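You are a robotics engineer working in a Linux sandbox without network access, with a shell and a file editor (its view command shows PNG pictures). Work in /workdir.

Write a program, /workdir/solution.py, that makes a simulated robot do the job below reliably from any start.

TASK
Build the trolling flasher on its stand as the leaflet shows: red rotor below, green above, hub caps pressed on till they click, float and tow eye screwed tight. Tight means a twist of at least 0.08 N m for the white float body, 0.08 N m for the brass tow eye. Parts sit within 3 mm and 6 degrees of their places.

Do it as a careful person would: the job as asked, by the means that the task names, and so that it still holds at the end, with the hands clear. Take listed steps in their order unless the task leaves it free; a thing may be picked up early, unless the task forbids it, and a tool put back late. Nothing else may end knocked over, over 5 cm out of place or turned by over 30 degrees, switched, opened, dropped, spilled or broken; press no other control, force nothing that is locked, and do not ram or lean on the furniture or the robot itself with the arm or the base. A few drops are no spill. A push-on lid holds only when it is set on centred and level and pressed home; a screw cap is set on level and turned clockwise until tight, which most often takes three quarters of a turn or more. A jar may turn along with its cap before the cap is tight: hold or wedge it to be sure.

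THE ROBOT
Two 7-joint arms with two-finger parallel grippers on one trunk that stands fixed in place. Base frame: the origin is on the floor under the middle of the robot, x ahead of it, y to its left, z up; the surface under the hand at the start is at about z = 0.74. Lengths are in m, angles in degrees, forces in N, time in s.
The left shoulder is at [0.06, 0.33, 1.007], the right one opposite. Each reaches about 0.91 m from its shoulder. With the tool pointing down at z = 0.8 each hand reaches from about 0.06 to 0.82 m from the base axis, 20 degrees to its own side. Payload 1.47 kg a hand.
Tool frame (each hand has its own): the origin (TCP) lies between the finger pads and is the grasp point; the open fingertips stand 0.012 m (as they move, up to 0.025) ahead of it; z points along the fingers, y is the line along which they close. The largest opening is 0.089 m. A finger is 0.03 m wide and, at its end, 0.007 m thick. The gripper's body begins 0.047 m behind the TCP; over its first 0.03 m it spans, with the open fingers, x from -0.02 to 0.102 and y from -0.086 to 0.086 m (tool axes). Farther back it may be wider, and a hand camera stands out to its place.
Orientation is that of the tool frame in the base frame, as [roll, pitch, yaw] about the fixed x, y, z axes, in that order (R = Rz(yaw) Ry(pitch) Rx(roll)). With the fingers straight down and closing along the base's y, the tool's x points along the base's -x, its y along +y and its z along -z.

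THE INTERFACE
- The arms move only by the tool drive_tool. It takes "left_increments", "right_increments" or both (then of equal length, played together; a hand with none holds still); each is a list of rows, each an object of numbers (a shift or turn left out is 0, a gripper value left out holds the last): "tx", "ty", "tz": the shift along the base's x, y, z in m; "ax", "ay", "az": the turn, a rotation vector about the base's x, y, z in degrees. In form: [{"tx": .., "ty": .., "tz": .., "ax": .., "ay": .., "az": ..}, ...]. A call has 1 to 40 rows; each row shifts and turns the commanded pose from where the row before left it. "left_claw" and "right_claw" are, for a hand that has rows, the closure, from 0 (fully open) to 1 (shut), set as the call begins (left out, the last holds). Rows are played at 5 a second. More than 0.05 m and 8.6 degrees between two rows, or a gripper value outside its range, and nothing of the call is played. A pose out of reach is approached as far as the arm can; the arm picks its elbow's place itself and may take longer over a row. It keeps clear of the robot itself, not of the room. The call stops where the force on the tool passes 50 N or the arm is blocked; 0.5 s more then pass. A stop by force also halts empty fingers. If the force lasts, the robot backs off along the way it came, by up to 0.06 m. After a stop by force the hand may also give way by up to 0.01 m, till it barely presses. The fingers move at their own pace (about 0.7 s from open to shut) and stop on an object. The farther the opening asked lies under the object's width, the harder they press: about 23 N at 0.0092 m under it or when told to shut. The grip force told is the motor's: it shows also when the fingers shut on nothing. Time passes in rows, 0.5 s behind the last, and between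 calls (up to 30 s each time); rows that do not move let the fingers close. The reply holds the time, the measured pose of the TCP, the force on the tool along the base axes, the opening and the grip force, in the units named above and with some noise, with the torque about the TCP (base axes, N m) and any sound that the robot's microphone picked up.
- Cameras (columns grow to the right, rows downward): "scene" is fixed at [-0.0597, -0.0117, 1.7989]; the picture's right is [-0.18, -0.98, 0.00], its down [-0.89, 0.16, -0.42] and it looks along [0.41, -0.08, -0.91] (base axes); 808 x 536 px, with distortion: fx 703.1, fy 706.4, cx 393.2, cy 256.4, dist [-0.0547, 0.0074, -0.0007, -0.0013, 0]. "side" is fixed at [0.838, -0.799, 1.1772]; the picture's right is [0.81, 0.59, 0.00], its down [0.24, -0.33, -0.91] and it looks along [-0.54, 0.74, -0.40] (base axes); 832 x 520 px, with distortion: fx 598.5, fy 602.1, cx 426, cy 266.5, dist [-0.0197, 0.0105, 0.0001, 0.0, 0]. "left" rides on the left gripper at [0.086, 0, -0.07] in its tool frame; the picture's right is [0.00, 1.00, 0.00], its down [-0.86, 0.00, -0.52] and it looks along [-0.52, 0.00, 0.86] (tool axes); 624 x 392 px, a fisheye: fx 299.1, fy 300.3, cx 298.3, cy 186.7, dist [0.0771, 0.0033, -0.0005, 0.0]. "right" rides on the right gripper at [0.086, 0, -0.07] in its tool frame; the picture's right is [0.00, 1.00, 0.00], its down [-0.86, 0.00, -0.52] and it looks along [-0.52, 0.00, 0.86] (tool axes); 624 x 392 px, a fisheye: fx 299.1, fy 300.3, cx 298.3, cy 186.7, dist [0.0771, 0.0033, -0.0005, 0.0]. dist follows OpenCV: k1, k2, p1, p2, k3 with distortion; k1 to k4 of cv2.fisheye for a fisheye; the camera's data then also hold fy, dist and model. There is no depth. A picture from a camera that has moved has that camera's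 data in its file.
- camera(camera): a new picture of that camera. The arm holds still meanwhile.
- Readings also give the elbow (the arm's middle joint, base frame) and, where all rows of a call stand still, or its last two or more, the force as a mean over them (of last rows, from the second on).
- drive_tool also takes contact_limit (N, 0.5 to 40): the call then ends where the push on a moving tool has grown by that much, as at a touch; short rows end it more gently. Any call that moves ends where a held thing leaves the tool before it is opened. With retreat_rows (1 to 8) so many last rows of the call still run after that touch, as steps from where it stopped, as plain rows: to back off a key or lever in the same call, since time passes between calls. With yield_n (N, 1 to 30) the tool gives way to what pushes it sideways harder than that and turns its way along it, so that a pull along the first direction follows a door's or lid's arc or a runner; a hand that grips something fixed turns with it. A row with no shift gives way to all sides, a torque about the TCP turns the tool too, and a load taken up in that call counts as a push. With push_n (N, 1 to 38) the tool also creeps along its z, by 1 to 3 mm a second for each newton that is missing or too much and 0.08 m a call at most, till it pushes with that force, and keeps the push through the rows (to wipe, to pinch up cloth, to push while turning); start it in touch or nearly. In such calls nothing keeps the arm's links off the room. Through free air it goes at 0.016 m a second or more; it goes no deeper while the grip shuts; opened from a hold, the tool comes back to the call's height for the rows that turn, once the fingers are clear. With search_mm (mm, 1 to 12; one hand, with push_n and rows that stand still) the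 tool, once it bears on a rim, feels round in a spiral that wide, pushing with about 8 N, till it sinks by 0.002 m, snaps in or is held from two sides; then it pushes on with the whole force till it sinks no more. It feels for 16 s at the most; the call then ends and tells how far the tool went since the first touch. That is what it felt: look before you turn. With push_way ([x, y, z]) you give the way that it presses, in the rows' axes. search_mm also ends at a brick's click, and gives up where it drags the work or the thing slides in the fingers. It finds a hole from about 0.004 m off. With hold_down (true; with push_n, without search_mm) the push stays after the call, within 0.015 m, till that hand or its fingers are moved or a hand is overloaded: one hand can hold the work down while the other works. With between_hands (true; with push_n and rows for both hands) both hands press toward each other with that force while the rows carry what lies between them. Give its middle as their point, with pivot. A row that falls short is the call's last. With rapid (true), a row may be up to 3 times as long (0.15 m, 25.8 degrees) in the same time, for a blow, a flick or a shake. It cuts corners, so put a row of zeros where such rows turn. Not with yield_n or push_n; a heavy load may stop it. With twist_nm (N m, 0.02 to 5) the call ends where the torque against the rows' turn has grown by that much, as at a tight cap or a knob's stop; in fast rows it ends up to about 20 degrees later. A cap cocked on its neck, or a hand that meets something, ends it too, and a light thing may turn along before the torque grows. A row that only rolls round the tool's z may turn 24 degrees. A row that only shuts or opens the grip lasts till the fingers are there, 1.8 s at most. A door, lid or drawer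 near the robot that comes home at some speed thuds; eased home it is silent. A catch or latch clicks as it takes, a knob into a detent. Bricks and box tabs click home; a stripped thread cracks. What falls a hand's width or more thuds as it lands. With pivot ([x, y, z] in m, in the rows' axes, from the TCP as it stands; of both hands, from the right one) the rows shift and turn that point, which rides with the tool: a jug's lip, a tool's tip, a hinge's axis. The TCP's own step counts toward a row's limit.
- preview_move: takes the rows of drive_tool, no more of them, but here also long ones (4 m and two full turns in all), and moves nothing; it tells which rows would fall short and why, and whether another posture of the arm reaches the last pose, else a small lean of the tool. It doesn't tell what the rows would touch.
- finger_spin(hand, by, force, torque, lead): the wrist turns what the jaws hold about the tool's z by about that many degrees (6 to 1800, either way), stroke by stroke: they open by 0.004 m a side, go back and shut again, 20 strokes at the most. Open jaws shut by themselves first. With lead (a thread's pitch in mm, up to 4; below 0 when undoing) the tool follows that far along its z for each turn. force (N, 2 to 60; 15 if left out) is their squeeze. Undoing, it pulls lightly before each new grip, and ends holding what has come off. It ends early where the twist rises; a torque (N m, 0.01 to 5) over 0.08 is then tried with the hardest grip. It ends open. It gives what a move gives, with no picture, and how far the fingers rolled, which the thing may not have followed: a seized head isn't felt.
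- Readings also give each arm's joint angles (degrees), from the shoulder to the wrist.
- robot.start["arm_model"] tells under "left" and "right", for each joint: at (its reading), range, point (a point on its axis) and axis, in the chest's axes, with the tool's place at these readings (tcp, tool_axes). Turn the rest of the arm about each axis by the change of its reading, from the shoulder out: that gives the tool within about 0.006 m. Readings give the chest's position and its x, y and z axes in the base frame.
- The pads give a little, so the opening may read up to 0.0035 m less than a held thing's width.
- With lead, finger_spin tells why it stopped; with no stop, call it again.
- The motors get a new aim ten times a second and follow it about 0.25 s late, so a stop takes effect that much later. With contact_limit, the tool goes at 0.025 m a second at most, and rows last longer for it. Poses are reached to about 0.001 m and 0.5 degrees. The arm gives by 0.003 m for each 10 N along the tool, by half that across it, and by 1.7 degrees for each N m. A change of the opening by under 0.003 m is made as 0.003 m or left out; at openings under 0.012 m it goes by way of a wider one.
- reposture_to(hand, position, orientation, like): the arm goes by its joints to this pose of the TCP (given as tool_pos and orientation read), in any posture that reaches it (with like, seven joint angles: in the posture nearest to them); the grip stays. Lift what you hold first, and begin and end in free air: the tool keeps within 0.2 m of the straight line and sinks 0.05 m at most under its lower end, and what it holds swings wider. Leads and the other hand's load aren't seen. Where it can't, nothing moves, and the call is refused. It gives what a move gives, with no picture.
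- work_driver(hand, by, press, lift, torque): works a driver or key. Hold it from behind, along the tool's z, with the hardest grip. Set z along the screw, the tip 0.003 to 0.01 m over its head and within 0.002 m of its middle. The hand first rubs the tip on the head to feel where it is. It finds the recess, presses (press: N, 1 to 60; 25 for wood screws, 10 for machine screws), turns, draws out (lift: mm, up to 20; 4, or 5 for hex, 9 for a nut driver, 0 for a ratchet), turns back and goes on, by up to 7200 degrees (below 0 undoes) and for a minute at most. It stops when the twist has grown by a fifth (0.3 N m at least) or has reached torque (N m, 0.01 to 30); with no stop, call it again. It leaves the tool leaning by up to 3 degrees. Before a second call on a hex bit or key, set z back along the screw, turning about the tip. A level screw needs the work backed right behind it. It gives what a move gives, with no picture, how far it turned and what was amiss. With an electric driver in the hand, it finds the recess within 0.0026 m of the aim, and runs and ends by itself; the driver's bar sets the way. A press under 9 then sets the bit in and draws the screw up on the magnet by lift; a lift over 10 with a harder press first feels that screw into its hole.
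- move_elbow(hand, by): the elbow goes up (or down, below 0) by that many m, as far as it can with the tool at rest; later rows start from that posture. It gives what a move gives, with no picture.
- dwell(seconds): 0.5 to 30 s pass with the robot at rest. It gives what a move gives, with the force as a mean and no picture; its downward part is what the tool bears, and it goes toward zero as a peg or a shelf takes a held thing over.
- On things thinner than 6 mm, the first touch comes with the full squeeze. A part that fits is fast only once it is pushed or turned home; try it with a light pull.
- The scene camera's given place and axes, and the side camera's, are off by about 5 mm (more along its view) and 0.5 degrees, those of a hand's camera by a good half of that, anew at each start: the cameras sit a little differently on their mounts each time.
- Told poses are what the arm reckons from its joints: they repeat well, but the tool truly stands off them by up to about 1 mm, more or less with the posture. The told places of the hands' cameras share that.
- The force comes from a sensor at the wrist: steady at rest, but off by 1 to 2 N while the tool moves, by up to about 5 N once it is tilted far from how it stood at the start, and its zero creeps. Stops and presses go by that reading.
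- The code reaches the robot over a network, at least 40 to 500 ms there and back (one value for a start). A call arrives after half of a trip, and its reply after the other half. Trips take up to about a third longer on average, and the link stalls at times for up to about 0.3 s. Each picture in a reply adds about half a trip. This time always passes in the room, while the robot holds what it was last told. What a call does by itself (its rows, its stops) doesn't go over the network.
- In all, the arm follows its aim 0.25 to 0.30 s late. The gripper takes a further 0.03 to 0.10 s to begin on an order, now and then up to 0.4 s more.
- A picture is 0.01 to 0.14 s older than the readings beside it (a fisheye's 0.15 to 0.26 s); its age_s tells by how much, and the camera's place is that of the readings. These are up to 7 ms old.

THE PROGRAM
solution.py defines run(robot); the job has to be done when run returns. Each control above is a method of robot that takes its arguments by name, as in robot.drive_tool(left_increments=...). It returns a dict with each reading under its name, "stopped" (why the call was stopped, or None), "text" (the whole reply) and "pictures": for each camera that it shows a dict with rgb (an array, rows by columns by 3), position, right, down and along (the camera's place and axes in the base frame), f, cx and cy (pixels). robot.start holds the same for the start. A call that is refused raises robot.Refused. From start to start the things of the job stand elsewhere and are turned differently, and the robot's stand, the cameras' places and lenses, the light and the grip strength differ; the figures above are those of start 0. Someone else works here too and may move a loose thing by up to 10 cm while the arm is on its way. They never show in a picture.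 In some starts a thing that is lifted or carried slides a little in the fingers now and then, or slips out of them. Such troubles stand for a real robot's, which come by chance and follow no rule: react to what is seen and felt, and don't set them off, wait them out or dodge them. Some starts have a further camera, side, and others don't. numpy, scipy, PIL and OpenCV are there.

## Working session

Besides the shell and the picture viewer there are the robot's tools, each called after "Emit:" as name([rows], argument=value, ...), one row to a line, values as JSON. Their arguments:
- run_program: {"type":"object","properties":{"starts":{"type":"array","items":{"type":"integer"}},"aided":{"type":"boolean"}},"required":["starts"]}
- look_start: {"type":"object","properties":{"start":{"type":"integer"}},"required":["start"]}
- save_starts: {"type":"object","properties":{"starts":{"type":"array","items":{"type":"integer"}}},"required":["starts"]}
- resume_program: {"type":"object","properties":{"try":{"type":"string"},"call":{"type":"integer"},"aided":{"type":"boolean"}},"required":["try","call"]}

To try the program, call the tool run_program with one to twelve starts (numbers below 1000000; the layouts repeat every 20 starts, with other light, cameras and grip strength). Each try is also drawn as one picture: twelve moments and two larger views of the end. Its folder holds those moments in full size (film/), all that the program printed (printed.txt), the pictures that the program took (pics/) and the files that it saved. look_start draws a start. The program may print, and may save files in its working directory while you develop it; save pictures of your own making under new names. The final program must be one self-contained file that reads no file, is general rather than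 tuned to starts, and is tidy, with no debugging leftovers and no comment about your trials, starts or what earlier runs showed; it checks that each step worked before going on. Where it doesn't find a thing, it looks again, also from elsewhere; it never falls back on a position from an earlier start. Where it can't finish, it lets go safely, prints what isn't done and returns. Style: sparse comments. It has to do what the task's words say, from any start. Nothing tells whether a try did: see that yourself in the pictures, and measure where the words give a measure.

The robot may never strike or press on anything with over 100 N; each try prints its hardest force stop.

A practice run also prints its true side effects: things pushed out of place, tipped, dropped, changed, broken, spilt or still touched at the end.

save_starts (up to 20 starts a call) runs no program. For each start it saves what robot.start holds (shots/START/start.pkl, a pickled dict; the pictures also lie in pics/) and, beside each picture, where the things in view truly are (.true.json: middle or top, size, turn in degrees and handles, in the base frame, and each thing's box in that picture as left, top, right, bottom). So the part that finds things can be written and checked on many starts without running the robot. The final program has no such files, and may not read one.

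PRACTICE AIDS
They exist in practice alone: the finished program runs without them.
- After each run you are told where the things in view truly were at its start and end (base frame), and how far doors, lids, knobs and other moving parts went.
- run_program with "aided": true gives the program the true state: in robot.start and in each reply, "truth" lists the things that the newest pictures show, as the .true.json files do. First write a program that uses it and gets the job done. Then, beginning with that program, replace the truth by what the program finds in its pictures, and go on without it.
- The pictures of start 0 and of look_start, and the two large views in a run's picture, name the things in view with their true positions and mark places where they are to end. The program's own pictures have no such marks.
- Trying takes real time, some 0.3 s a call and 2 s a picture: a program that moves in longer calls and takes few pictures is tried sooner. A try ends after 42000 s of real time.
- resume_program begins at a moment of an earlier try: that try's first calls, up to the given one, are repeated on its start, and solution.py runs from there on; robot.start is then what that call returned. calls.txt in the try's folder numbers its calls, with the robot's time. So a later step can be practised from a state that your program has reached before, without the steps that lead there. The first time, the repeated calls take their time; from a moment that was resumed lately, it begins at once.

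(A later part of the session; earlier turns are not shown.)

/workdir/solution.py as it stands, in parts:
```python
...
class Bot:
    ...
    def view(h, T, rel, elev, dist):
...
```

View /workdir/tmp/a.png

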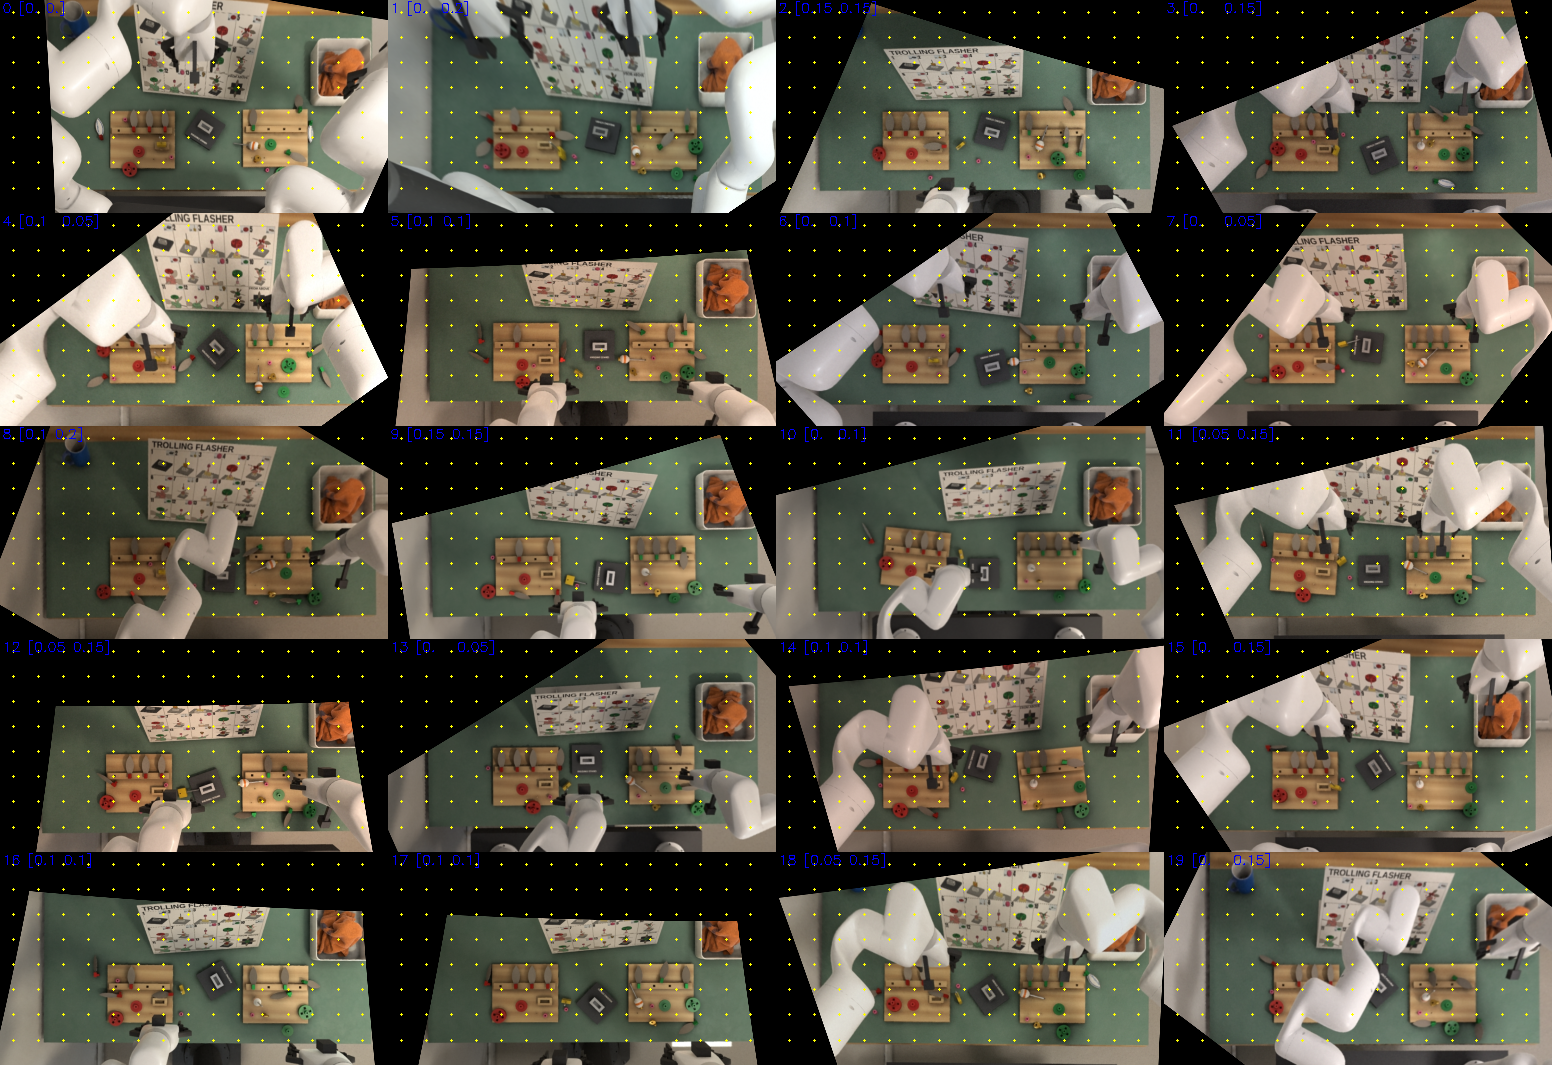

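```bash
cd /workdir
mkdir -p src; cat > src/a_geom.py <<'EOF'
"""Builds the trolling flasher on its stand.

Parts are located by fitting their shapes to hand-camera pictures. A part that
cannot be picked up the way it has to be set on is passed from hand to hand.
Every part is measured again in the fingers, and checked once it is in place.
"""
import itertools
import math

import cv2
import numpy as np
from scipy.spatial import ConvexHull
from scipy.spatial.transform import Rotation

MM = 0.001
X, Y, Z = np.eye(3)
HANDS = ('left', 'right')
OTHER = {'left': 'right', 'right': 'left'}


# ---------------------------------------------------------------- geometry

def norm(v):
    return float(np.linalg.norm(v))


def unit(v):
    v = np.asarray(v, float)
    return v / (np.linalg.norm(v, axis=-1, keepdims=True) + 1e-12)


def turn(vector):
    """Rotation matrix of a rotation vector in degrees."""
    return cv2.Rodrigues(np.radians(np.asarray(vector, float)))[0]


def turn_of(R):
    return Rotation.from_matrix(R[:3, :3]).as_rotvec(degrees=True)


def angle(a, b):
    return math.degrees(math.atan2(norm(np.cross(a, b)), float(np.dot(a, b))))


def heading(v):
    return math.degrees(math.atan2(v[1], v[0]))


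def wrap(a, period=360.0):
    return (a + period / 2) % period - period / 2


def swing(a, b):
    """Smallest rotation that takes direction a to b."""
    axis = np.cross(a, b)
    if norm(axis) < 1e-9:
        axis = np.cross(a, X if abs(a[0]) < 0.9 else Y)
    return turn(unit(axis) * angle(a, b))


def pose(R=None, p=(0, 0, 0)):
    T = np.eye(4)
    if R is not None:
        T[:3, :3] = R
    T[:3, 3] = p
    return T


def inv(T):
    return pose(T[:3, :3].T, -T[:3, :3].T @ T[:3, 3])


def apply(T, points):
    return np.asarray(points) @ T[:3, :3].T + T[:3, 3]


def shifted(T, by):
    return pose(T[:3, :3], T[:3, 3] + by)


def turned(T, R, about):
    return pose(R @ T[:3, :3], about + R @ (T[:3, 3] - about))


def frame(y, z, p=(0, 0, 0)):
    y = unit(y)
    z = unit(z - y * np.dot(y, z))
    return pose(np.column_stack([np.cross(y, z), y, z]), p)


def pointing_down(yaw, p):
    """Tool pose with the fingers down and the camera looking towards yaw."""
    return pose(turn(Z * yaw) @ np.diag([-1.0, 1.0, -1.0]), p)


def gap(A, B):
    return norm(A[:3, 3] - B[:3, 3]), norm(turn_of(A[:3, :3] @ B[:3, :3].T))


def between(A, B, s):
    R = turn(turn_of(B[:3, :3] @ A[:3, :3].T) * s) @ A[:3, :3]
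    return pose(R, A[:3, 3] * (1 - s) + B[:3, 3] * s)

EOF
cat > src/b_shape.py <<'EOF'

# ------------------------------------------------------------------ shapes

def box(x, y, z):
    return np.array(list(itertools.product(x, y, z)), float)


def lathe(*profile, sides=32):
    a = np.linspace(0, 2 * np.pi, sides, endpoint=False)
    return np.vstack([np.c_[r * np.cos(a), r * np.sin(a), np.full(sides, z)] for r, z in profile])


def oblong(x, y, z):
    return np.array([[x[0], y[0], z], [x[1], y[0], z], [x[1], y[1], z], [x[0], y[1], z]], float)


class Shape:
    """Convex solids (vertices in mm, colour), with the rims of holes drawn on them."""

    def __init__(self, solids, rims=(), spacing=1.5):
        self.solids, self.planes, edges, skin = [], [], [], []
        rng = np.random.default_rng(0)
        for vertices, colour in solids:
            V = vertices * MM
            hull = ConvexHull(V)
            eq = hull.equations
            self.solids.append((V[hull.vertices], colour))
            self.planes.append(eq[np.unique(np.round(eq, 5) + 0.0, axis=0, return_index=True)[1]])
            for i, corners in enumerate(hull.simplices):
                for k, j in enumerate(hull.neighbors[i]):
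                    bend = eq[i, :3] @ eq[j, :3]
                    if j > i and bend < 0.9999:
                        a, b = V[np.delete(corners, k)]
                        edges.append((a, b, eq[i, :3], eq[j, :3], bend < 0.6, colour))
            tri = V[hull.simplices]
            area = np.linalg.norm(np.cross(tri[:, 1] - tri[:, 0], tri[:, 2] - tri[:, 0]), axis=1) / 2
            count = int(area.sum() / (2 * spacing * MM) ** 2) + 1
            face = np.searchsorted(np.cumsum(area), (np.arange(count) + 0.5) * area.sum() / count)
            points = np.einsum('ij,ijk->ik', rng.dirichlet([1, 1, 1], count), tri[face])
            skin.append(np.c_[points, eq[face, :3], np.full(count, colour)])
        for loop, normal in rims:
            for a, b in zip(loop * MM, np.roll(loop, 1, 0) * MM):
                edges.append((a, b, normal, normal, True, HOLE))
        rows = []
        for a, b, n1, n2, sharp, colour in edges:
            count = max(1, round(norm(b - a) / (spacing * MM)))
            weight = min(1.0, norm(b - a) / (spacing * MM))
            for s in (np.arange(count) + 0.5) / count:
                rows.append(np.r_[a + s * (b - a), unit(b - a), n1, n2, sharp, colour, weight])
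        self.starts = np.cumsum([0] + [len(p) for p in self.planes[:-1]])
        self.planes = np.vstack(self.planes)
        rows, skin = np.array(rows), np.vstack(skin)
        rows = rows[self.distance(rows[:, :3]) > -0.1 * MM]
        skin = skin[self.distance(skin[:, :3] + skin[:, 3:6] * 0.1 * MM) > 0]
        self.edge, self.along, self.n1, self.n2 = rows[:, :3], rows[:, 3:6], rows[:, 6:9], rows[:, 9:12]
        self.sharp, self.edge_colour, self.weight = rows[:, 12] > 0, rows[:, 13].astype(int), rows[:, 14]
        self.skin, self.normal, self.skin_colour = skin[:, :3], skin[:, 3:6], skin[:, 6].astype(int)
        self.vertices = np.vstack([v for v, _ in self.solids])
        self.middle = (self.vertices.min(0) + self.vertices.max(0)) / 2
        self.radius = np.linalg.norm(self.vertices - self.middle, axis=1).max()
        cloud = np.vstack([self.vertices, self.edge[self.sharp], self.skin])
        self.cloud = cloud[np.sort(np.unique(np.round(cloud / (2 * spacing * MM)), axis=0, return_index=True)[1])]

    def distance(self, points):
        d = points @ self.planes[:, :3].T + self.planes[:, 3]
        return np.maximum.reduceat(d, self.starts, axis=1).min(1)

    def hides(self, eye, points, beyond=-0.25 * MM):
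        """Whether the ray from the eye meets the shape before (or up to `beyond` behind) each point."""
        ray = points - eye
        length = np.linalg.norm(ray, axis=1)
        slope = (ray / length[:, None]) @ self.planes[:, :3].T
        t = -(self.planes[:, :3] @ eye + self.planes[:, 3] + 0.02 * MM) / np.where(slope == 0, 1e-12, slope)
        enter = np.maximum.reduceat(np.where(slope < 0, t, 0), self.starts, axis=1)
        leave = np.minimum.reduceat(np.where(slope < 0, 9, t), self.starts, axis=1)
        return ((enter < leave) & (enter < length[:, None] + beyond)).any(1)

EOF
cat > src/c_parts.py <<'EOF'

RED, GREEN, PINK, YELLOW, BRASS, ORANGE, PALE, DARK, WOOD, MAT, HOLE = range(11)


def vane_shape(colour):
    x = np.array([11, 16, 23, 31, 40, 49, 58, 67, 75, 83.0])
    w = np.array([4.5, 8.5, 12, 14.5, 15.5, 15, 13, 9.7, 5.4, 0.2])
    leaf = np.vstack([np.c_[x, side * w, np.full(len(x), z)] for side in (-1, 1) for z in (-0.6, 0.6)])
    leaf = leaf @ turn(X * (30 if colour == RED else -30)).T + [0, 0, 6]
    peg = np.vstack([box((-4, 4), (-4, 4), (-8.5, 0)), oblong((-3, 3), (-3, 3), -10)])
    return Shape([(box((-6, 12), (-5.5, 5.5), (0, 12)), colour), (peg, colour), (leaf, PALE)])


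def hub_shape(colour):
    holes = [(oblong((13.7, 22.3), (-4.3, 4.3), 12) @ turn(Z * 90 * k).T, Z) for k in range(4)]
    return Shape([(lathe((28, 0), (28, 12), sides=64), colour), (lathe((7.5, 12), (7.5, 24)), colour)],
                 holes + [(lathe((2.9, 24), sides=16), Z)], spacing=2)


def cap_shape(colour):
    return Shape([(lathe((23.5, 0), (23.5, 3), sides=64), colour), (lathe((8, 3), (8, 11)), colour)],
                 [(lathe((2.9, 11), sides=16), Z)], spacing=2)


BEAD = Shape([(lathe((6.5, 0), (7.5, 1), (7.5, 11), (6.5, 12)), PINK)])
KEEL = Shape([(box((-18, 18), (-6, 6), (0, 30)), YELLOW), (lathe((2.5, 30), (2.5, 86), (1.7, 87), sides=16), PALE)])
FLOAT = Shape([(lathe((7, 0), (7, 8)), BRASS), (lathe((7, 8), (14, 16), (15, 22), (15, 30), (12, 38), (4, 42)), PALE),
               (lathe((2.5, 42), (2.5, 100), sides=16), PALE)])
STAND = Shape([(box((-60, 60), (-60, 60), (0, 12)), DARK), (box((-27, 27), (-14, 14), (12, 33)), PALE)],
              [(oblong((-18.5, 18.5), (-6.5, 6.5), 33), Z)], spacing=3)

EOF
cat > src/d_view.py <<'EOF'

# ------------------------------------------------------------------ vision

LUMA_CHROMA = np.array([[0.3, 0.5, 0.2], [1.0, -1.0, 0.0], [0.35, 0.35, -0.7]], np.float32)


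def sample(image, uv):
    flat = uv.reshape(-1, 1, 2).astype(np.float32)
    flat = np.pad(flat, ((0, -len(flat) % 64), (0, 0), (0, 0))).reshape(-1, 64, 2)
    out = cv2.remap(image, flat, None, cv2.INTER_LINEAR, borderMode=cv2.BORDER_REPLICATE)
    return out.reshape(-1, *image.shape[2:])[:uv.size // 2].reshape(*uv.shape[:-1], *image.shape[2:])


class View:
    """A picture with the camera's pose. `blockers` are (shape, pose) pairs known to stand in it."""

    def __init__(self, picture):
        axes = np.array([picture['right'], picture['down'], picture['along']], float).T
        self.T = pose(Rotation.from_matrix(axes).as_matrix(), picture['position'])
        self.focal = np.array([picture['f'], picture['fy']], float)
        self.centre = np.array([picture['cx'], picture['cy']], float)
        self.dist = np.array(picture['dist'], float)
        self.fisheye = picture['model'] == 'fisheye'
        self.rgb = np.asarray(picture['rgb'])
        self.size = np.array(self.rgb.shape[1::-1])
        self.signal = cv2.GaussianBlur(self.rgb.astype(np.float32), (0, 0), 0.5) @ LUMA_CHROMA.T
        self.blockers = []

    @property
    def eye(self):
        return self.T[:3, 3]

    def stretch(self, t):
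        k, s = self.dist, t * t
        if self.fisheye:
            return 1 + s * (k[0] + s * (k[1] + s * (k[2] + s * k[3])))
        return 1 + s * (k[0] + s * k[1])

    def project(self, points):
        q = (points - self.eye) @ self.T[:3, :3]
        r = np.hypot(q[..., 0], q[..., 1]) + 1e-12
        t = np.arctan2(r, q[..., 2])
        t = np.minimum(t, 1.6) if self.fisheye else np.tan(np.minimum(t, 1.0))
        return q[..., :2] * (t * self.stretch(t) / r)[..., None] * self.focal + self.centre

    def rays(self, uv):
        xy = (np.asarray(uv, float) - self.centre) / self.focal
        r = np.hypot(xy[..., 0], xy[..., 1]) + 1e-12
        t = r
        for _ in range(10):
            t = r / self.stretch(t)
        t = t if self.fisheye else np.arctan(t)
        return np.concatenate([xy * (np.sin(t) / r)[..., None], np.cos(t)[..., None]], -1) @ self.T[:3, :3].T

    def on_level(self, uv, z):
        ray = self.rays(uv)
        return self.eye + ray * ((z - self.eye[2]) / np.minimum(ray[..., 2], -1e-3))[..., None]

    def shows(self, points, margin=3):
        uv = self.project(points)
        ok = ((uv > margin) & (uv < self.size - 1 - margin)).all(-1)
        for shape, T in self.blockers:
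            eye, local = apply(inv(T), self.eye), apply(inv(T), points)
            near = ok & (np.linalg.norm(np.cross(unit(local - eye), shape.middle - eye), axis=1) < shape.radius)
            if near.any():
                ok[near] = ~shape.hides(eye, local[near])
        return ok


class Outline:
    """The edges of a shape that a view shows, and where the picture has them."""

    def __init__(self, view, shape, T):
        eye = apply(inv(T), view.eye)
        ray = unit(shape.edge - eye)
        f1, f2 = (ray * shape.n1).sum(1), (ray * shape.n2).sum(1)
        limb = f1 * f2 < 0
        i = np.flatnonzero(limb | (shape.sharp & (np.maximum(f1, f2) < -0.12)))
        i = i[np.abs((ray[i] * shape.along[i]).sum(1)) < 0.95]
        i = i[~shape.hides(eye, shape.edge[i])]
        self.possible = shape.weight[i].sum()
        i = i[view.shows(apply(T, shape.edge[i]))]
        side = unit(np.cross(shape.along[i], ray[i]))
        side *= np.where((side * (shape.n1[i] + shape.n2[i])).sum(1) < 0, -1, 1)[:, None]
        self.view, self.index = view, i
        self.points, self.side = shape.edge[i], side
        self.colour, self.weight = shape.edge_colour[i], shape.weight[i]
        self.outer = limb[i] & ~shape.hides(eye, self.points + side * 0.7 * MM, 1.0)
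        self.uv = view.project(apply(T, self.points))
        self.tangent = unit(view.project(apply(T, self.points + shape.along[i] * 0.1 * MM)) - self.uv)
        self.across = self.tangent[:, ::-1] * [1, -1]
        step = ((view.project(apply(T, self.points + side * 0.1 * MM)) - self.uv) * self.across).sum(1)
        self.across *= np.sign(step)[:, None]
        self.scale = np.abs(step) / (0.1 * MM)

    def measure(self, reach):
        """Sets each point's offset (pixels) to the likeliest edge within reach, and that edge's strength."""
        s = np.arange(-reach - 1.5, reach + 1.6, 0.5)
        line = self.uv[:, None] + self.across[:, None] * s[:, None]
        colours = sum(sample(self.view.signal, line + k * self.tangent[:, None]) for k in (-1, 0, 1)) / 3
        slope = np.linalg.norm(colours[:, 3:] - colours[:, :-3], axis=2) / (0.4 + colours[:, 2:-1, 0] / 200)
        s = (s[3:] + s[:-3])[1:-1] / 2
        before, here, after = slope[:, :-2], slope[:, 1:-1], slope[:, 2:]
        merit = np.where((here >= before) & (here > after), np.sqrt(here), 0) * np.exp(-(s / reach) ** 2)
        k = merit.argmax(1)
        n = np.arange(len(k))
        a, b, c = before[n, k], here[n, k], after[n, k]
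        self.offset = s[k] + np.clip(0.25 * (a - c) / np.minimum(a - 2 * b + c, -1e-6), -0.3, 0.3)
        self.strength = np.where(merit[n, k] > 0, np.clip((b - 3) / 15, 0, 1), 0)

EOF
cat > dev/build.sh <<'EOF'
#!/bin/bash
cd /workdir; cat src/[a-z]_*.py > dev/sol.py
EOF
chmod +x dev/build.sh; dev/build.sh
cat > dev/util.py <<'EOF'
import sys,glob,json,pickle,time; sys.path.insert(0,'/workdir/dev')
from sol import *
np.set_printoptions(precision=2,suppress=True,linewidth=170)
def loadpic(f):
    d=json.load(open(f[:-3]+'json')); d['rgb']=cv2.imread(f)[...,::-1].copy(); return d
def load(f):
    c=View(loadpic(f)); c.name=f.split('/')[-1][:-4]; c.T0=c.T.copy(); return c
def crop(c,T,half=0.04,n=300,items=(),gamma=0.75,up=None,label=None):
    T=np.asarray(T,float); a=unit(T-c.eye); up=Z if abs(a[2])<0.97 else -c.T[:3,1]; r=unit(np.cross(a,up)); d=np.cross(a,r)
    g=np.linspace(-half,half,n); A,B=np.meshgrid(g,g)
    uv=c.project(T+A.reshape(-1,1)*r+B.reshape(-1,1)*d).reshape(n,n,2).astype(np.float32)
    im=cv2.remap(c.rgb,uv[...,0],uv[...,1],cv2.INTER_CUBIC); im=(255*(im/255.)**gamma).astype(np.uint8)
    for shape,S in items:
        o=Outline(c,shape,S); P=apply(S,o.points)-c.eye; P=P*(norm(T-c.eye)/(P@a))[:,None]+c.eye-T
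        for p,ou in zip(P,o.outer):
            x,y=(p@r+half)/(2*half)*(n-1),(p@d+half)/(2*half)*(n-1)
            cv2.circle(im,(int(x*16),int(y*16)),12,(0,255,255) if ou else (255,0,255),-1,cv2.LINE_AA,4)
    cv2.putText(im,label or getattr(c,'name',''),(2,12),0,0.4,(255,255,0))
    return im
def ortho(c,O,u,v,xr,yr,ppm=8,gamma=0.75):
    """picture on the plane O + x u + y v (mm ranges), with a 5 mm grid of dots"""
    xs=np.arange(xr[0],xr[1],1/ppm); ys=np.arange(yr[1],yr[0],-1/ppm); A,B=np.meshgrid(xs,ys)
    uv=c.project(O+MM*(A[...,None]*u+B[...,None]*v)).astype(np.float32)
    im=cv2.remap(c.rgb,uv[...,0],uv[...,1],cv2.INTER_CUBIC); im=(255*(im/255.)**gamma).astype(np.uint8)
    for x in range(int(np.ceil(xr[0]/5))*5,xr[1],5):
        for y in range(int(np.ceil(yr[0]/5))*5,yr[1],5):
            cv2.circle(im,(int((x-xr[0])*ppm),int((yr[1]-y)*ppm)),2 if x==0 or y==0 else 1,(0,255,255) if x%10==0 and y%10==0 else (0,0,255),-1)
    return im
def save(f,rows):
    w=max(sum(i.shape[1] for i in r) for r in rows); out=[]
    for r in rows:
        h=max(i.shape[0] for i in r)
        x=np.hstack([np.pad(i,((0,h-i.shape[0]),(0,0),(0,0))) for i in r]); out.append(np.pad(x,((0,0),(0,w-x.shape[1]),(0,0))))
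    cv2.imwrite(f,np.vstack(out)[...,::-1])
EOF
cat > tmp/ba.py <<'EOF'
import sys; sys.path.insert(0,'dev')
from util import *
from scipy.optimize import least_squares
from scipy.sparse import lil_matrix
# hand-eye calibration from texture on planes: match rectified pictures
out={}
for h in HANDS:
    V=[load(f) for f in sorted(glob.glob(f'runs/003_start0/pics/*{h}.png'))][1:]
    if h=='left': V=[v for k,v in enumerate(V) if k not in (0,3,4,8,9)]
    sift=cv2.SIFT_create(4000,contrastThreshold=0.01); F=[]
    for v in V:
        c=v.on_level(v.centre,0.755); g=np.arange(-0.15,0.15,0.0004); A,B=np.meshgrid(g,g)
        P=np.stack([c[0]+A,c[1]+B,np.full_like(A,0.756)],-1); uv=v.project(P).astype(np.float32)
        im=cv2.remap(cv2.cvtColor(v.rgb,cv2.COLOR_RGB2GRAY),uv[...,0],uv[...,1],cv2.INTER_CUBIC)
        ok=((uv>5)&(uv<v.size-5)).all(-1)&(np.linalg.norm(P-v.eye,axis=-1)<0.25)&(uv[...,1]<230)
        k,d=sift.detectAndCompute(cv2.GaussianBlur(im,(0,0),1),ok.astype(np.uint8))
        xy=np.array([q.pt for q in k]); W=np.c_[c[0]+g[0]+(xy[:,0]-0.25)*0.0004,c[1]+g[0]+(xy[:,1]-0.25)*0.0004,np.full(len(xy),0.756)]
        F.append((W,v.project(W),d))
    M=[]
    for i in range(len(V)):
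        for j in range(i):
            for m,n in cv2.BFMatcher().knnMatch(F[i][2],F[j][2],2):
                if m.distance<0.7*n.distance and norm(F[i][0][m.queryIdx]-F[j][0][m.trainIdx])<0.03:
                    M.append((i,j,F[i][1][m.queryIdx],F[j][1][m.trainIdx]))
    I=np.array([m[0] for m in M]);J=np.array([m[1] for m in M])
    T0=np.array([v.T0 for v in V]); V[0].T=np.eye(4)
    a=V[0].rays(np.array([m[2] for m in M])); b=V[0].rays(np.array([m[3] for m in M]))
    def res(x,full=False):
        D=pose(turn(x[3:6]),x[:3]*MM); T=T0@D; T[:,:3,3]+=x[6:].reshape(-1,3)*MM
        ra=np.einsum('nij,nj->ni',T[I,:3,:3],a); rb=np.einsum('nij,nj->ni',T[J,:3,:3],b)
        r=(unit(np.cross(ra,rb))*(T[I,:3,3]-T[J,:3,3])).sum(1)/MM
        return T if full else np.r_[r/0.25,x[6:]/1.0]
    x=np.zeros(6+3*len(V))
    x[:6]=least_squares(lambda y:res(np.r_[y,x[6:]]),x[:6],loss='cauchy',f_scale=4).x
    x=least_squares(res,x,loss='cauchy',f_scale=1.5).x
    r=res(x)[:len(M)]*0.25
    print(h,len(M),'mount',x[:6],'med',np.median(abs(r)),'view shifts rms',x[6:].reshape(-1,3).std(0))
    for v,T in zip(V,res(x,True)): out[v.name]=T
    out[h]=x[:6]
pickle.dump(out,open('tmp/ba003.pkl','wb'))
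EOF
time python3 tmp/ba.py
```

```text
left 297 mount [ 1.75 -2.42  0.71 -0.41  0.22  0.07] med 0.1131072695290513 view shifts rms [1.01 1.45 0.57]
right 945 mount [ 0.12  0.67 -1.39  0.35 -0.    0.16] med 0.40319404479093046 view shifts rms [0.51 1.29 0.77]
real	0m8.146s
user	0m9.582s
sys	0m0.936s
```

```bash
cd /workdir; cat > src/e_fit.py <<'EOF'

def refine(shape, T, views, reaches=(6, 4, 3, 2, 2), slack=(20, 20, 20, 40, 40, 40), axes=None, play=0.0):
    """Moves the pose until the shape's edges lie on those of the pictures.

    `slack` is how far (mm, degrees) it may be off, along and about `axes`;
    `play` is how far (mm) the cameras may disagree with each other.
    """
    start, count = T, len(views)
    A = np.kron(np.eye(2), np.eye(3) if axes is None else axes)
    prior = A @ np.diag(1 / (np.array(slack) * np.repeat([MM, np.pi / 180], 3)) ** 2) @ A.T
    offsets = np.zeros((count, 3))
    for reach in reaches:
        middle = apply(T, shape.middle)
        rows, misses, weights, scales = [], [], [], []
        for k, view in enumerate(views):
            line = Outline(view, shape, shifted(T, offsets[k]))
            if len(line.uv) < 4:
                continue
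            line.measure(reach)
            side = line.side @ T[:3, :3].T
            J = np.zeros((len(side), 6 + 3 * count))
            J[:, :3] = J[:, 6 + 3 * k:9 + 3 * k] = side
            J[:, 3:6] = np.cross(apply(T, line.points) - middle, side)
            rows.append(J * line.scale[:, None])
            misses.append(line.offset)
            weights.append(line.weight * line.strength * np.where(line.outer, 1.0, 0.6))
        if not rows:
            break
        J, miss, weight = np.vstack(rows), np.concatenate(misses), np.concatenate(weights)
        P = np.eye(6 + 3 * count) / (max(play, 1e-3) * MM) ** 2
        P[:6, :6] = prior
        away = np.r_[middle - apply(start, shape.middle), np.radians(turn_of(T @ inv(start))), offsets.ravel()]
        x = np.zeros(len(P))
        for width in (0.6, 0.3, 0.2):
            w = weight / (1 + ((miss - J @ x) / (width * reach)) ** 2) ** 2 / 0.8 ** 2
            x = np.linalg.solve((J.T * w) @ J + P, (J.T * w) @ miss - P @ away)
        T = shifted(turned(T, turn(np.degrees(x[3:6])), middle), x[:3])
        offsets += x[6:].reshape(-1, 3)
    return T, offsets

EOF
dev/build.sh; cat > tmp/v3.py <<'EOF'
import sys; sys.path.insert(0,'dev')
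from util import *
ba=pickle.load(open('tmp/ba003.pkl','rb'))
R=[load(f) for f in sorted(glob.glob('runs/003_start0/pics/*right.png'))][1:]
L=[load(f) for f in sorted(glob.glob('runs/003_start0/pics/*left.png'))][1:]
for h,V in (('right',R),('left',L)):
    for v in V: v.T=v.T0@pose(turn(ba[h][3:]),ba[h][:3]*MM)
def at(shape,c,Rm): return pose(Rm,np.array(c)-Rm@shape.middle)
rows=[]
for name,shape,c,Rm,V,half in [('hub',hub_shape(GREEN),[0.25,-0.373,0.752],turn(Z*136),R[15:20],0.035),
   ('gv',vane_shape(GREEN),[0.461,-0.251,0.766],np.eye(3),R[25:30],0.05),
   ('stand',STAND,[0.43,-0.062,0.7565],turn(Z*-123),L[15:20],0.05),
   ('keel',KEEL,[0.36,0.11,0.7975],turn(Z*90),L[20:25],0.05)]:
    T0=at(shape,c,Rm); t=time.time()
    T,off=refine(shape,T0,V,(10,8,6,4,3,2,2),play=1)
    print(name,(apply(T,shape.middle)-c)/MM,turn_of(T@inv(T0)),time.time()-t); print((off/MM).T)
    rows.append([crop(v,apply(T,shape.middle),half,320,[(shape,shifted(T,o))]) for v,o in zip(V,off)])
save('tmp/a.png',rows)
EOF
python3 tmp/v3.py
```

```text
hub [ 0.35 -1.63  1.05] [ 0.09 -0.4  -0.32] 0.0438840389251709
[[ 0.01 -0.01  0.27  0.61 -0.88]
 [ 0.9   0.58  0.13 -0.59 -1.02]
 [-0.11 -0.02 -0.37  0.45  0.05]]
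gv [ 1.73 -0.68  1.84] [-0.62 -0.6   0.07] 0.04093456268310547
[[-0.26  1.15  0.33 -0.16 -1.06]
 [ 0.23 -0.24  0.04 -0.11  0.09]
 [ 0.18  1.02 -0.12 -0.5  -0.58]]
stand [-1.1   0.25 -0.31] [-0.21  0.19  0.25] 0.04915285110473633
[[-0.5   0.31  0.89 -0.06 -0.64]
 [-0.77 -0.48  0.38  0.57  0.3 ]
 [ 0.03  0.26 -0.43 -0.23  0.37]]
keel [-1.67  0.43 -0.03] [ 0.09 -0.18 -0.74] 0.04122328758239746
[[ 0.87  0.51 -0.29 -0.87 -0.22]
 [-0.13  0.38  0.96 -0.06 -1.15]
 [ 0.19 -0.06 -0.24 -0.04  0.15]]
```

View /workdir/tmp/a.png

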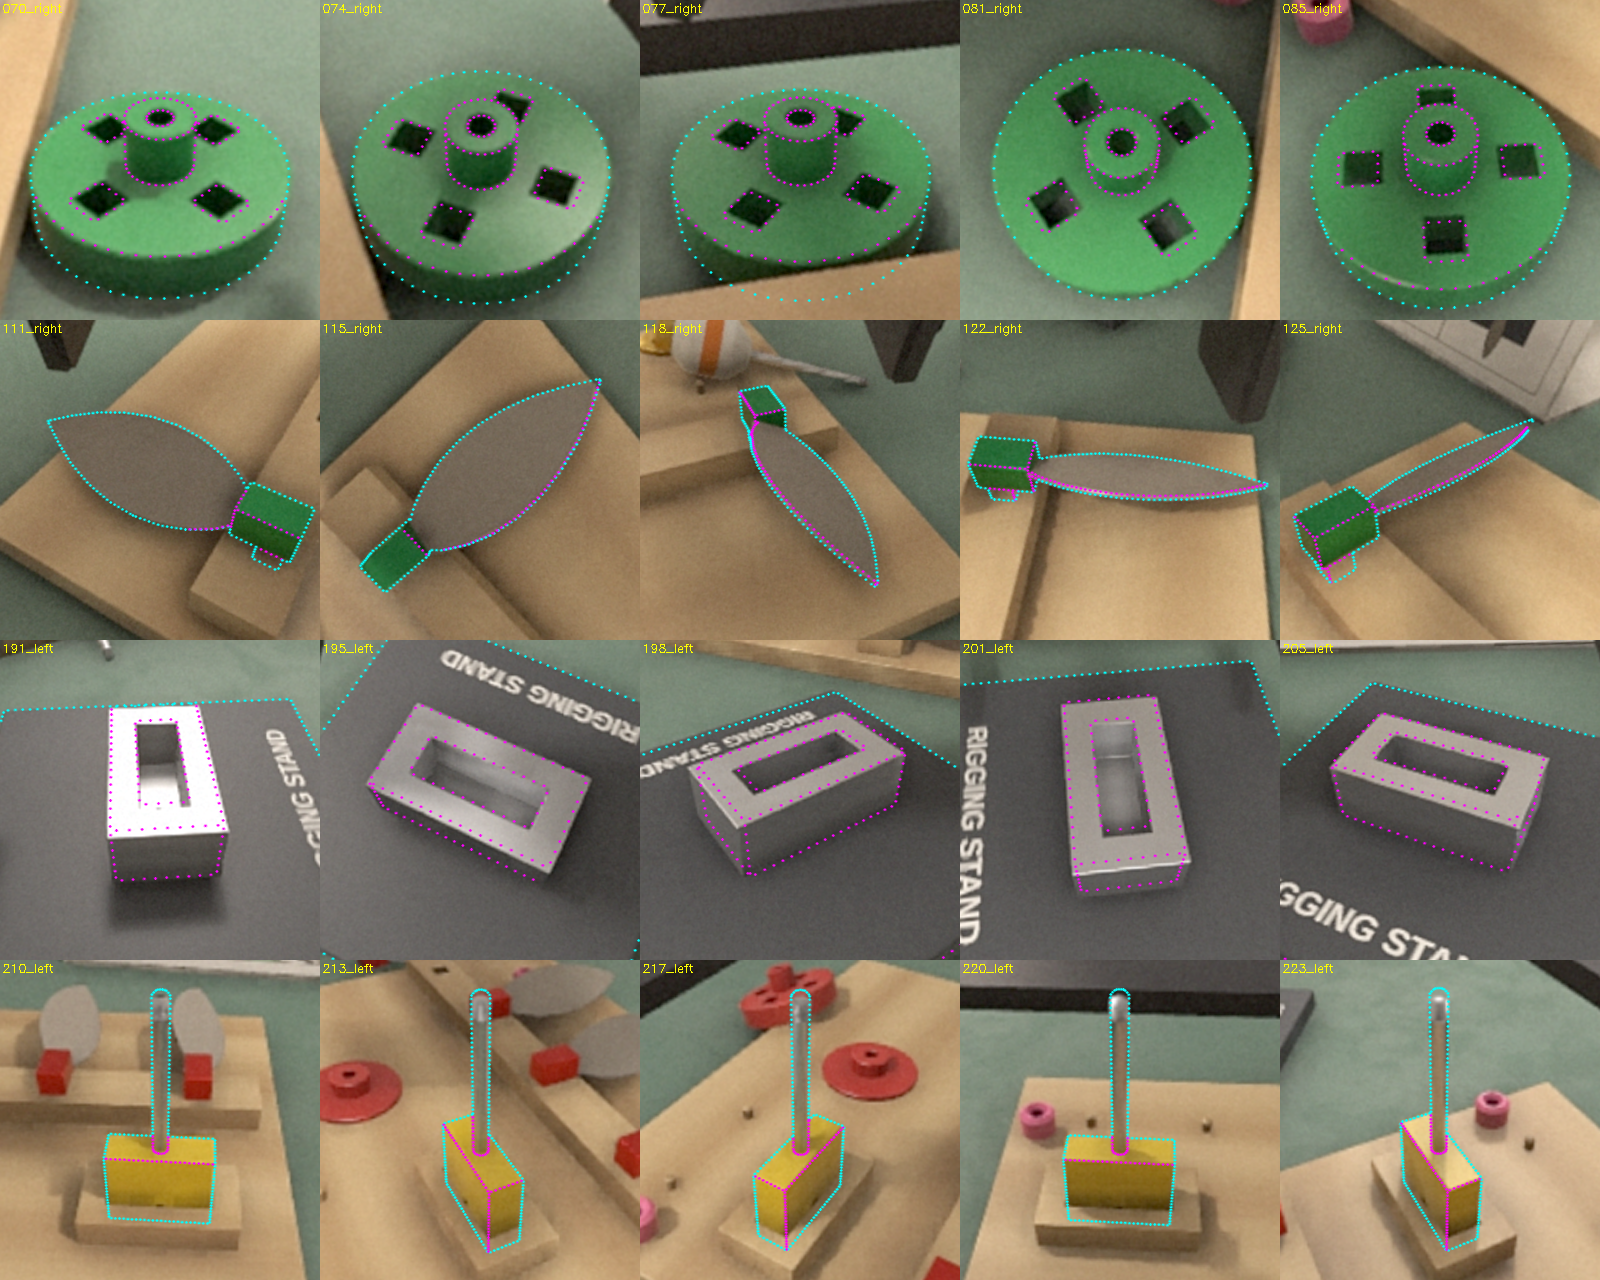

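```bash
cd /workdir; cat > dev/dims.py <<'EOF'
from util import *
from scipy.spatial import cKDTree
def fitdims(build,d0,items,iters=5,reach=(5,4,3,2,2,2),play=1.0,sig=2.0,keep=None,fixed=False):
    """items: list of [T, views, kw]; returns dims, poses, offsets"""
    names=list(d0); d=np.array([d0[k] for k in names],float); dini=d.copy()
    mk=lambda d,kw: build(**dict(zip(names,d)),**kw)
    for it in range(iters):
        Js=[];rs=[];ws=[];blocks=[]; offs=[]
        for item in items:
            T,V,kw=item; sh=mk(d,kw)
            if fixed: off=np.zeros((len(V),3))
            else: T,off=refine(sh,T,V,(reach[it],)*2+(2,),play=play)
            item[0]=T; offs.append(off)
            pert=[mk(d+0.15*np.eye(len(d))[k],kw) for k in range(len(d))]
            Jd=[];Jp=[]
            for k,(v,o) in enumerate(zip(V,off)):
                S=shifted(T,o); l=Outline(v,sh,S)
                if len(l.uv)<3: continue
                l.measure(reach[it]); J=np.zeros((len(l.uv),len(d))); w=l.weight*l.strength
                if keep: w=w*keep(l)
                for j,p in enumerate(pert):
                    m=Outline(v,p,S); dist,i=cKDTree(np.c_[m.points/MM,m.side*3]).query(np.c_[l.points/MM,l.side*3])
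                    J[:,j]=np.clip(((m.uv[i]-l.uv)*l.across).sum(1)/0.15,-8,8)*(dist<1.5)*(np.abs(np.linalg.norm(m.points[i]-l.points,axis=1))>1e-9)
                side=l.side@T[:3,:3].T; K=np.zeros((len(side),6+3*len(V))); K[:,:3]=K[:,6+3*k:9+3*k]=side*MM; K[:,3:6]=np.cross(apply(T,l.points)-T[:3,3],side)*0.01
                Jd.append(J); Jp.append(K*l.scale[:,None]*(not fixed)); rs.append(l.offset); ws.append(w/(1+(l.offset/(0.35*reach[it]))**2)**2)
            Js.append(np.vstack(Jd)); blocks.append(np.vstack(Jp))
        from scipy.linalg import block_diag
        J=np.c_[np.vstack(Js),block_diag(*blocks)]; r=np.concatenate(rs); w=np.concatenate(ws)
        P=np.eye(J.shape[1])*0.01; P[:len(d),:len(d)]=np.eye(len(d))/sig**2
        k=len(d)
        for b in blocks: P[k+6:k+b.shape[1],k+6:k+b.shape[1]]=np.eye(b.shape[1]-6)/play**2; k+=b.shape[1]
        H=(J.T*w)@J/0.36+P; g=(J.T*w)@r/0.36; g[:len(d)]-=(d-dini)/sig**2
        x=np.linalg.solve(H,g); d=d+x[:len(d)]
    sd=np.sqrt(np.diag(np.linalg.inv(H)))
    print('rms',round(float(np.sqrt((w*r*r).sum()/w.sum())),3),' '.join(f'{n}={v:.2f}({s:.2f})' for n,v,s in zip(names,d,sd)))
    return [(mk(d,kw),T,V,o) for (T,V,kw),o in zip(items,offs)]
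def show(res,half,n=320):
    return [[crop(v,apply(T,sh.middle),half,n,[(sh,shifted(T,o))]) for v,o in zip(V,off)] for sh,T,V,off in res]
EOF
cat > tmp/v4.py <<'EOF'
import sys; sys.path.insert(0,'dev')
from dims import *
ba=pickle.load(open('tmp/ba003.pkl','rb'))
R=[load(f) for f in sorted(glob.glob('runs/003_start0/pics/*right.png'))][1:]
L=[load(f) for f in sorted(glob.glob('runs/003_start0/pics/*left.png'))][1:]
for h,V in (('right',R),('left',L)):
    for v in V: v.T=v.T0@pose(turn(ba[h][3:]),ba[h][:3]*MM)
def at(shape,c,Rm): return pose(Rm,np.array(c)-Rm@shape.middle)
def hub(r,h,rb,hb,r0,r1,w,ri):
    holes = [(oblong((r0, r1), (-w, w), h) @ turn(Z * 90 * k).T, Z) for k in range(4)]
    return Shape([(lathe((r, 0), (r, h), sides=64), GREEN), (lathe((rb, h), (rb, hb)), GREEN)], holes + [(lathe((ri, hb), sides=16), Z)])
res=fitdims(hub,dict(r=28,h=12,rb=7.5,hb=24,r0=13.7,r1=22.3,w=4.3,ri=2.9),[[at(hub_shape(GREEN),[0.25,-0.373,0.752],turn(Z*136)),R[15:20],{}]])
xs=np.array([11, 16, 23, 31, 40, 49, 58, 67, 75.])
def vane(x0,x1,wy,h,pw,px,pl,zc,pitch,tip,w0,w1,w2,w3,w4,w5,w6,w7,w8,colour):
    x=np.r_[xs,tip]; w=np.array([w0,w1,w2,w3,w4,w5,w6,w7,w8,0.2])
    leaf = np.vstack([np.c_[x, side * w, np.full(len(x), z)] for side in (-1, 1) for z in (-0.3, 0.3)])
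    leaf = leaf @ turn(X * (pitch if colour == RED else -pitch)).T + [0, 0, zc]
    peg = np.vstack([box((-px, px), (-pw, pw), (-pl+1.5, 0)), oblong((-px+1, px-1), (-pw+1, pw-1), -pl)])
    return Shape([(box((x0, x1), (-wy, wy), (0, h)), colour), (peg, colour), (leaf, PALE)])
g=vane_shape(GREEN); r=vane_shape(RED)
items=[[at(g,[0.421,-0.487,0.751],turn(Z*180)@turn(X*175)),R[20:25],dict(colour=GREEN)],[at(r,[0.435,0.364,0.751],turn(Z*10)@turn(X*180)),L[5:8],dict(colour=RED)],
  [at(g,[0.32,-0.426,0.762],turn(Z*-116)@turn(X*74)),R[10:15],dict(colour=GREEN)],[at(r,[0.457,0.221,0.766],np.eye(3)),L[10:15],dict(colour=RED)]]
for it in items: it[0]=refine(vane_shape(it[2]['colour']),it[0],it[1],(14,12,10,8,6,4,3,2),play=1)[0]; print(it[0][:3,3]/MM,Rotation.from_matrix(it[0][:3,:3]).as_euler('xyz',degrees=True))
d=dict(x0=-6,x1=12,wy=5.5,h=12,pw=4,px=4,pl=10,zc=6,pitch=30,tip=83); d.update({f'w{k}':w for k,w in enumerate([4.5, 8.5, 12, 14.5, 15.5, 15, 13, 9.7, 5.4])})
res=fitdims(vane,d,items)
save('tmp/a.png',show(res[:3],0.048)+[[crop(v,T[:3,3],0.02,320,[(sh,shifted(T,o))]) for v,o in zip(V,off)] for sh,T,V,off in res[2:3]])
def stand(a,h,x,y,t,sx,sy):
    return Shape([(box((-a, a), (-a, a), (0, h)), DARK), (box((-x, x), (-y, y), (h, t)), PALE)],[(oblong((-sx, sx), (-sy, sy), t), Z)], spacing=1.5)
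fitdims(stand,dict(a=60,h=12,x=27,y=14,t=33,sx=18.5,sy=6.5),[[at(STAND,[0.43,-0.062,0.7565],turn(Z*-123)),L[15:20],{}]])
def keel(x,y,r,t):
    return Shape([(box((-x, x), (-y, y), (12, 30)), YELLOW), (lathe((r, 30), (r, t-1), (r-0.8, t), sides=16), PALE)])
fitdims(keel,dict(x=18,y=6,r=2.5,t=87),[[at(KEEL,[0.36,0.11,0.7975],turn(Z*90)),L[20:25],{}]],keep=lambda l:l.points[:,2]>0.0125)
EOF
time python3 tmp/v4.py
```

```text
rms 0.303 r=28.13(0.11) h=11.44(0.11) rb=7.37(0.04) hb=23.63(0.14) r0=12.78(0.06) r1=20.97(0.09) w=4.04(0.03) ri=2.71(0.05)
[ 458.88 -487.31  753.2 ] [-175.77   -0.68 -179.41]
[396.43 358.9  751.88] [173.28  -0.2    9.92]
[ 338.28 -393.12  759.36] [  74.67   -4.06 -116.51]
[417.56 221.16 763.48] [ 1.76 -0.39 -0.26]
rms 0.317 x0=-7.35(0.05) x1=11.10(0.05) wy=5.79(0.02) h=10.83(0.05) pw=4.04(0.04) px=3.94(0.03) pl=10.25(0.07) zc=5.39(0.05) pitch=29.32(0.16) tip=82.00(0.19) w0=6.81(0.08) w1=9.65(0.05) w2=12.47(0.04) w3=14.38(0.04) w4=15.32(0.05) w5=14.87(0.06) w6=13.15(0.07) w7=10.09(0.09) w8=5.57(0.12)
rms 0.279 a=59.58(0.30) h=14.20(0.13) x=27.95(0.14) y=15.08(0.08) t=33.48(0.20) sx=18.48(0.10) sy=6.46(0.04)
rms 0.283 x=17.74(0.07) y=5.81(0.04) r=2.42(0.02) t=85.14(0.22)
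real	0m9.748s
user	0m11.762s
sys	0m0.156s
```

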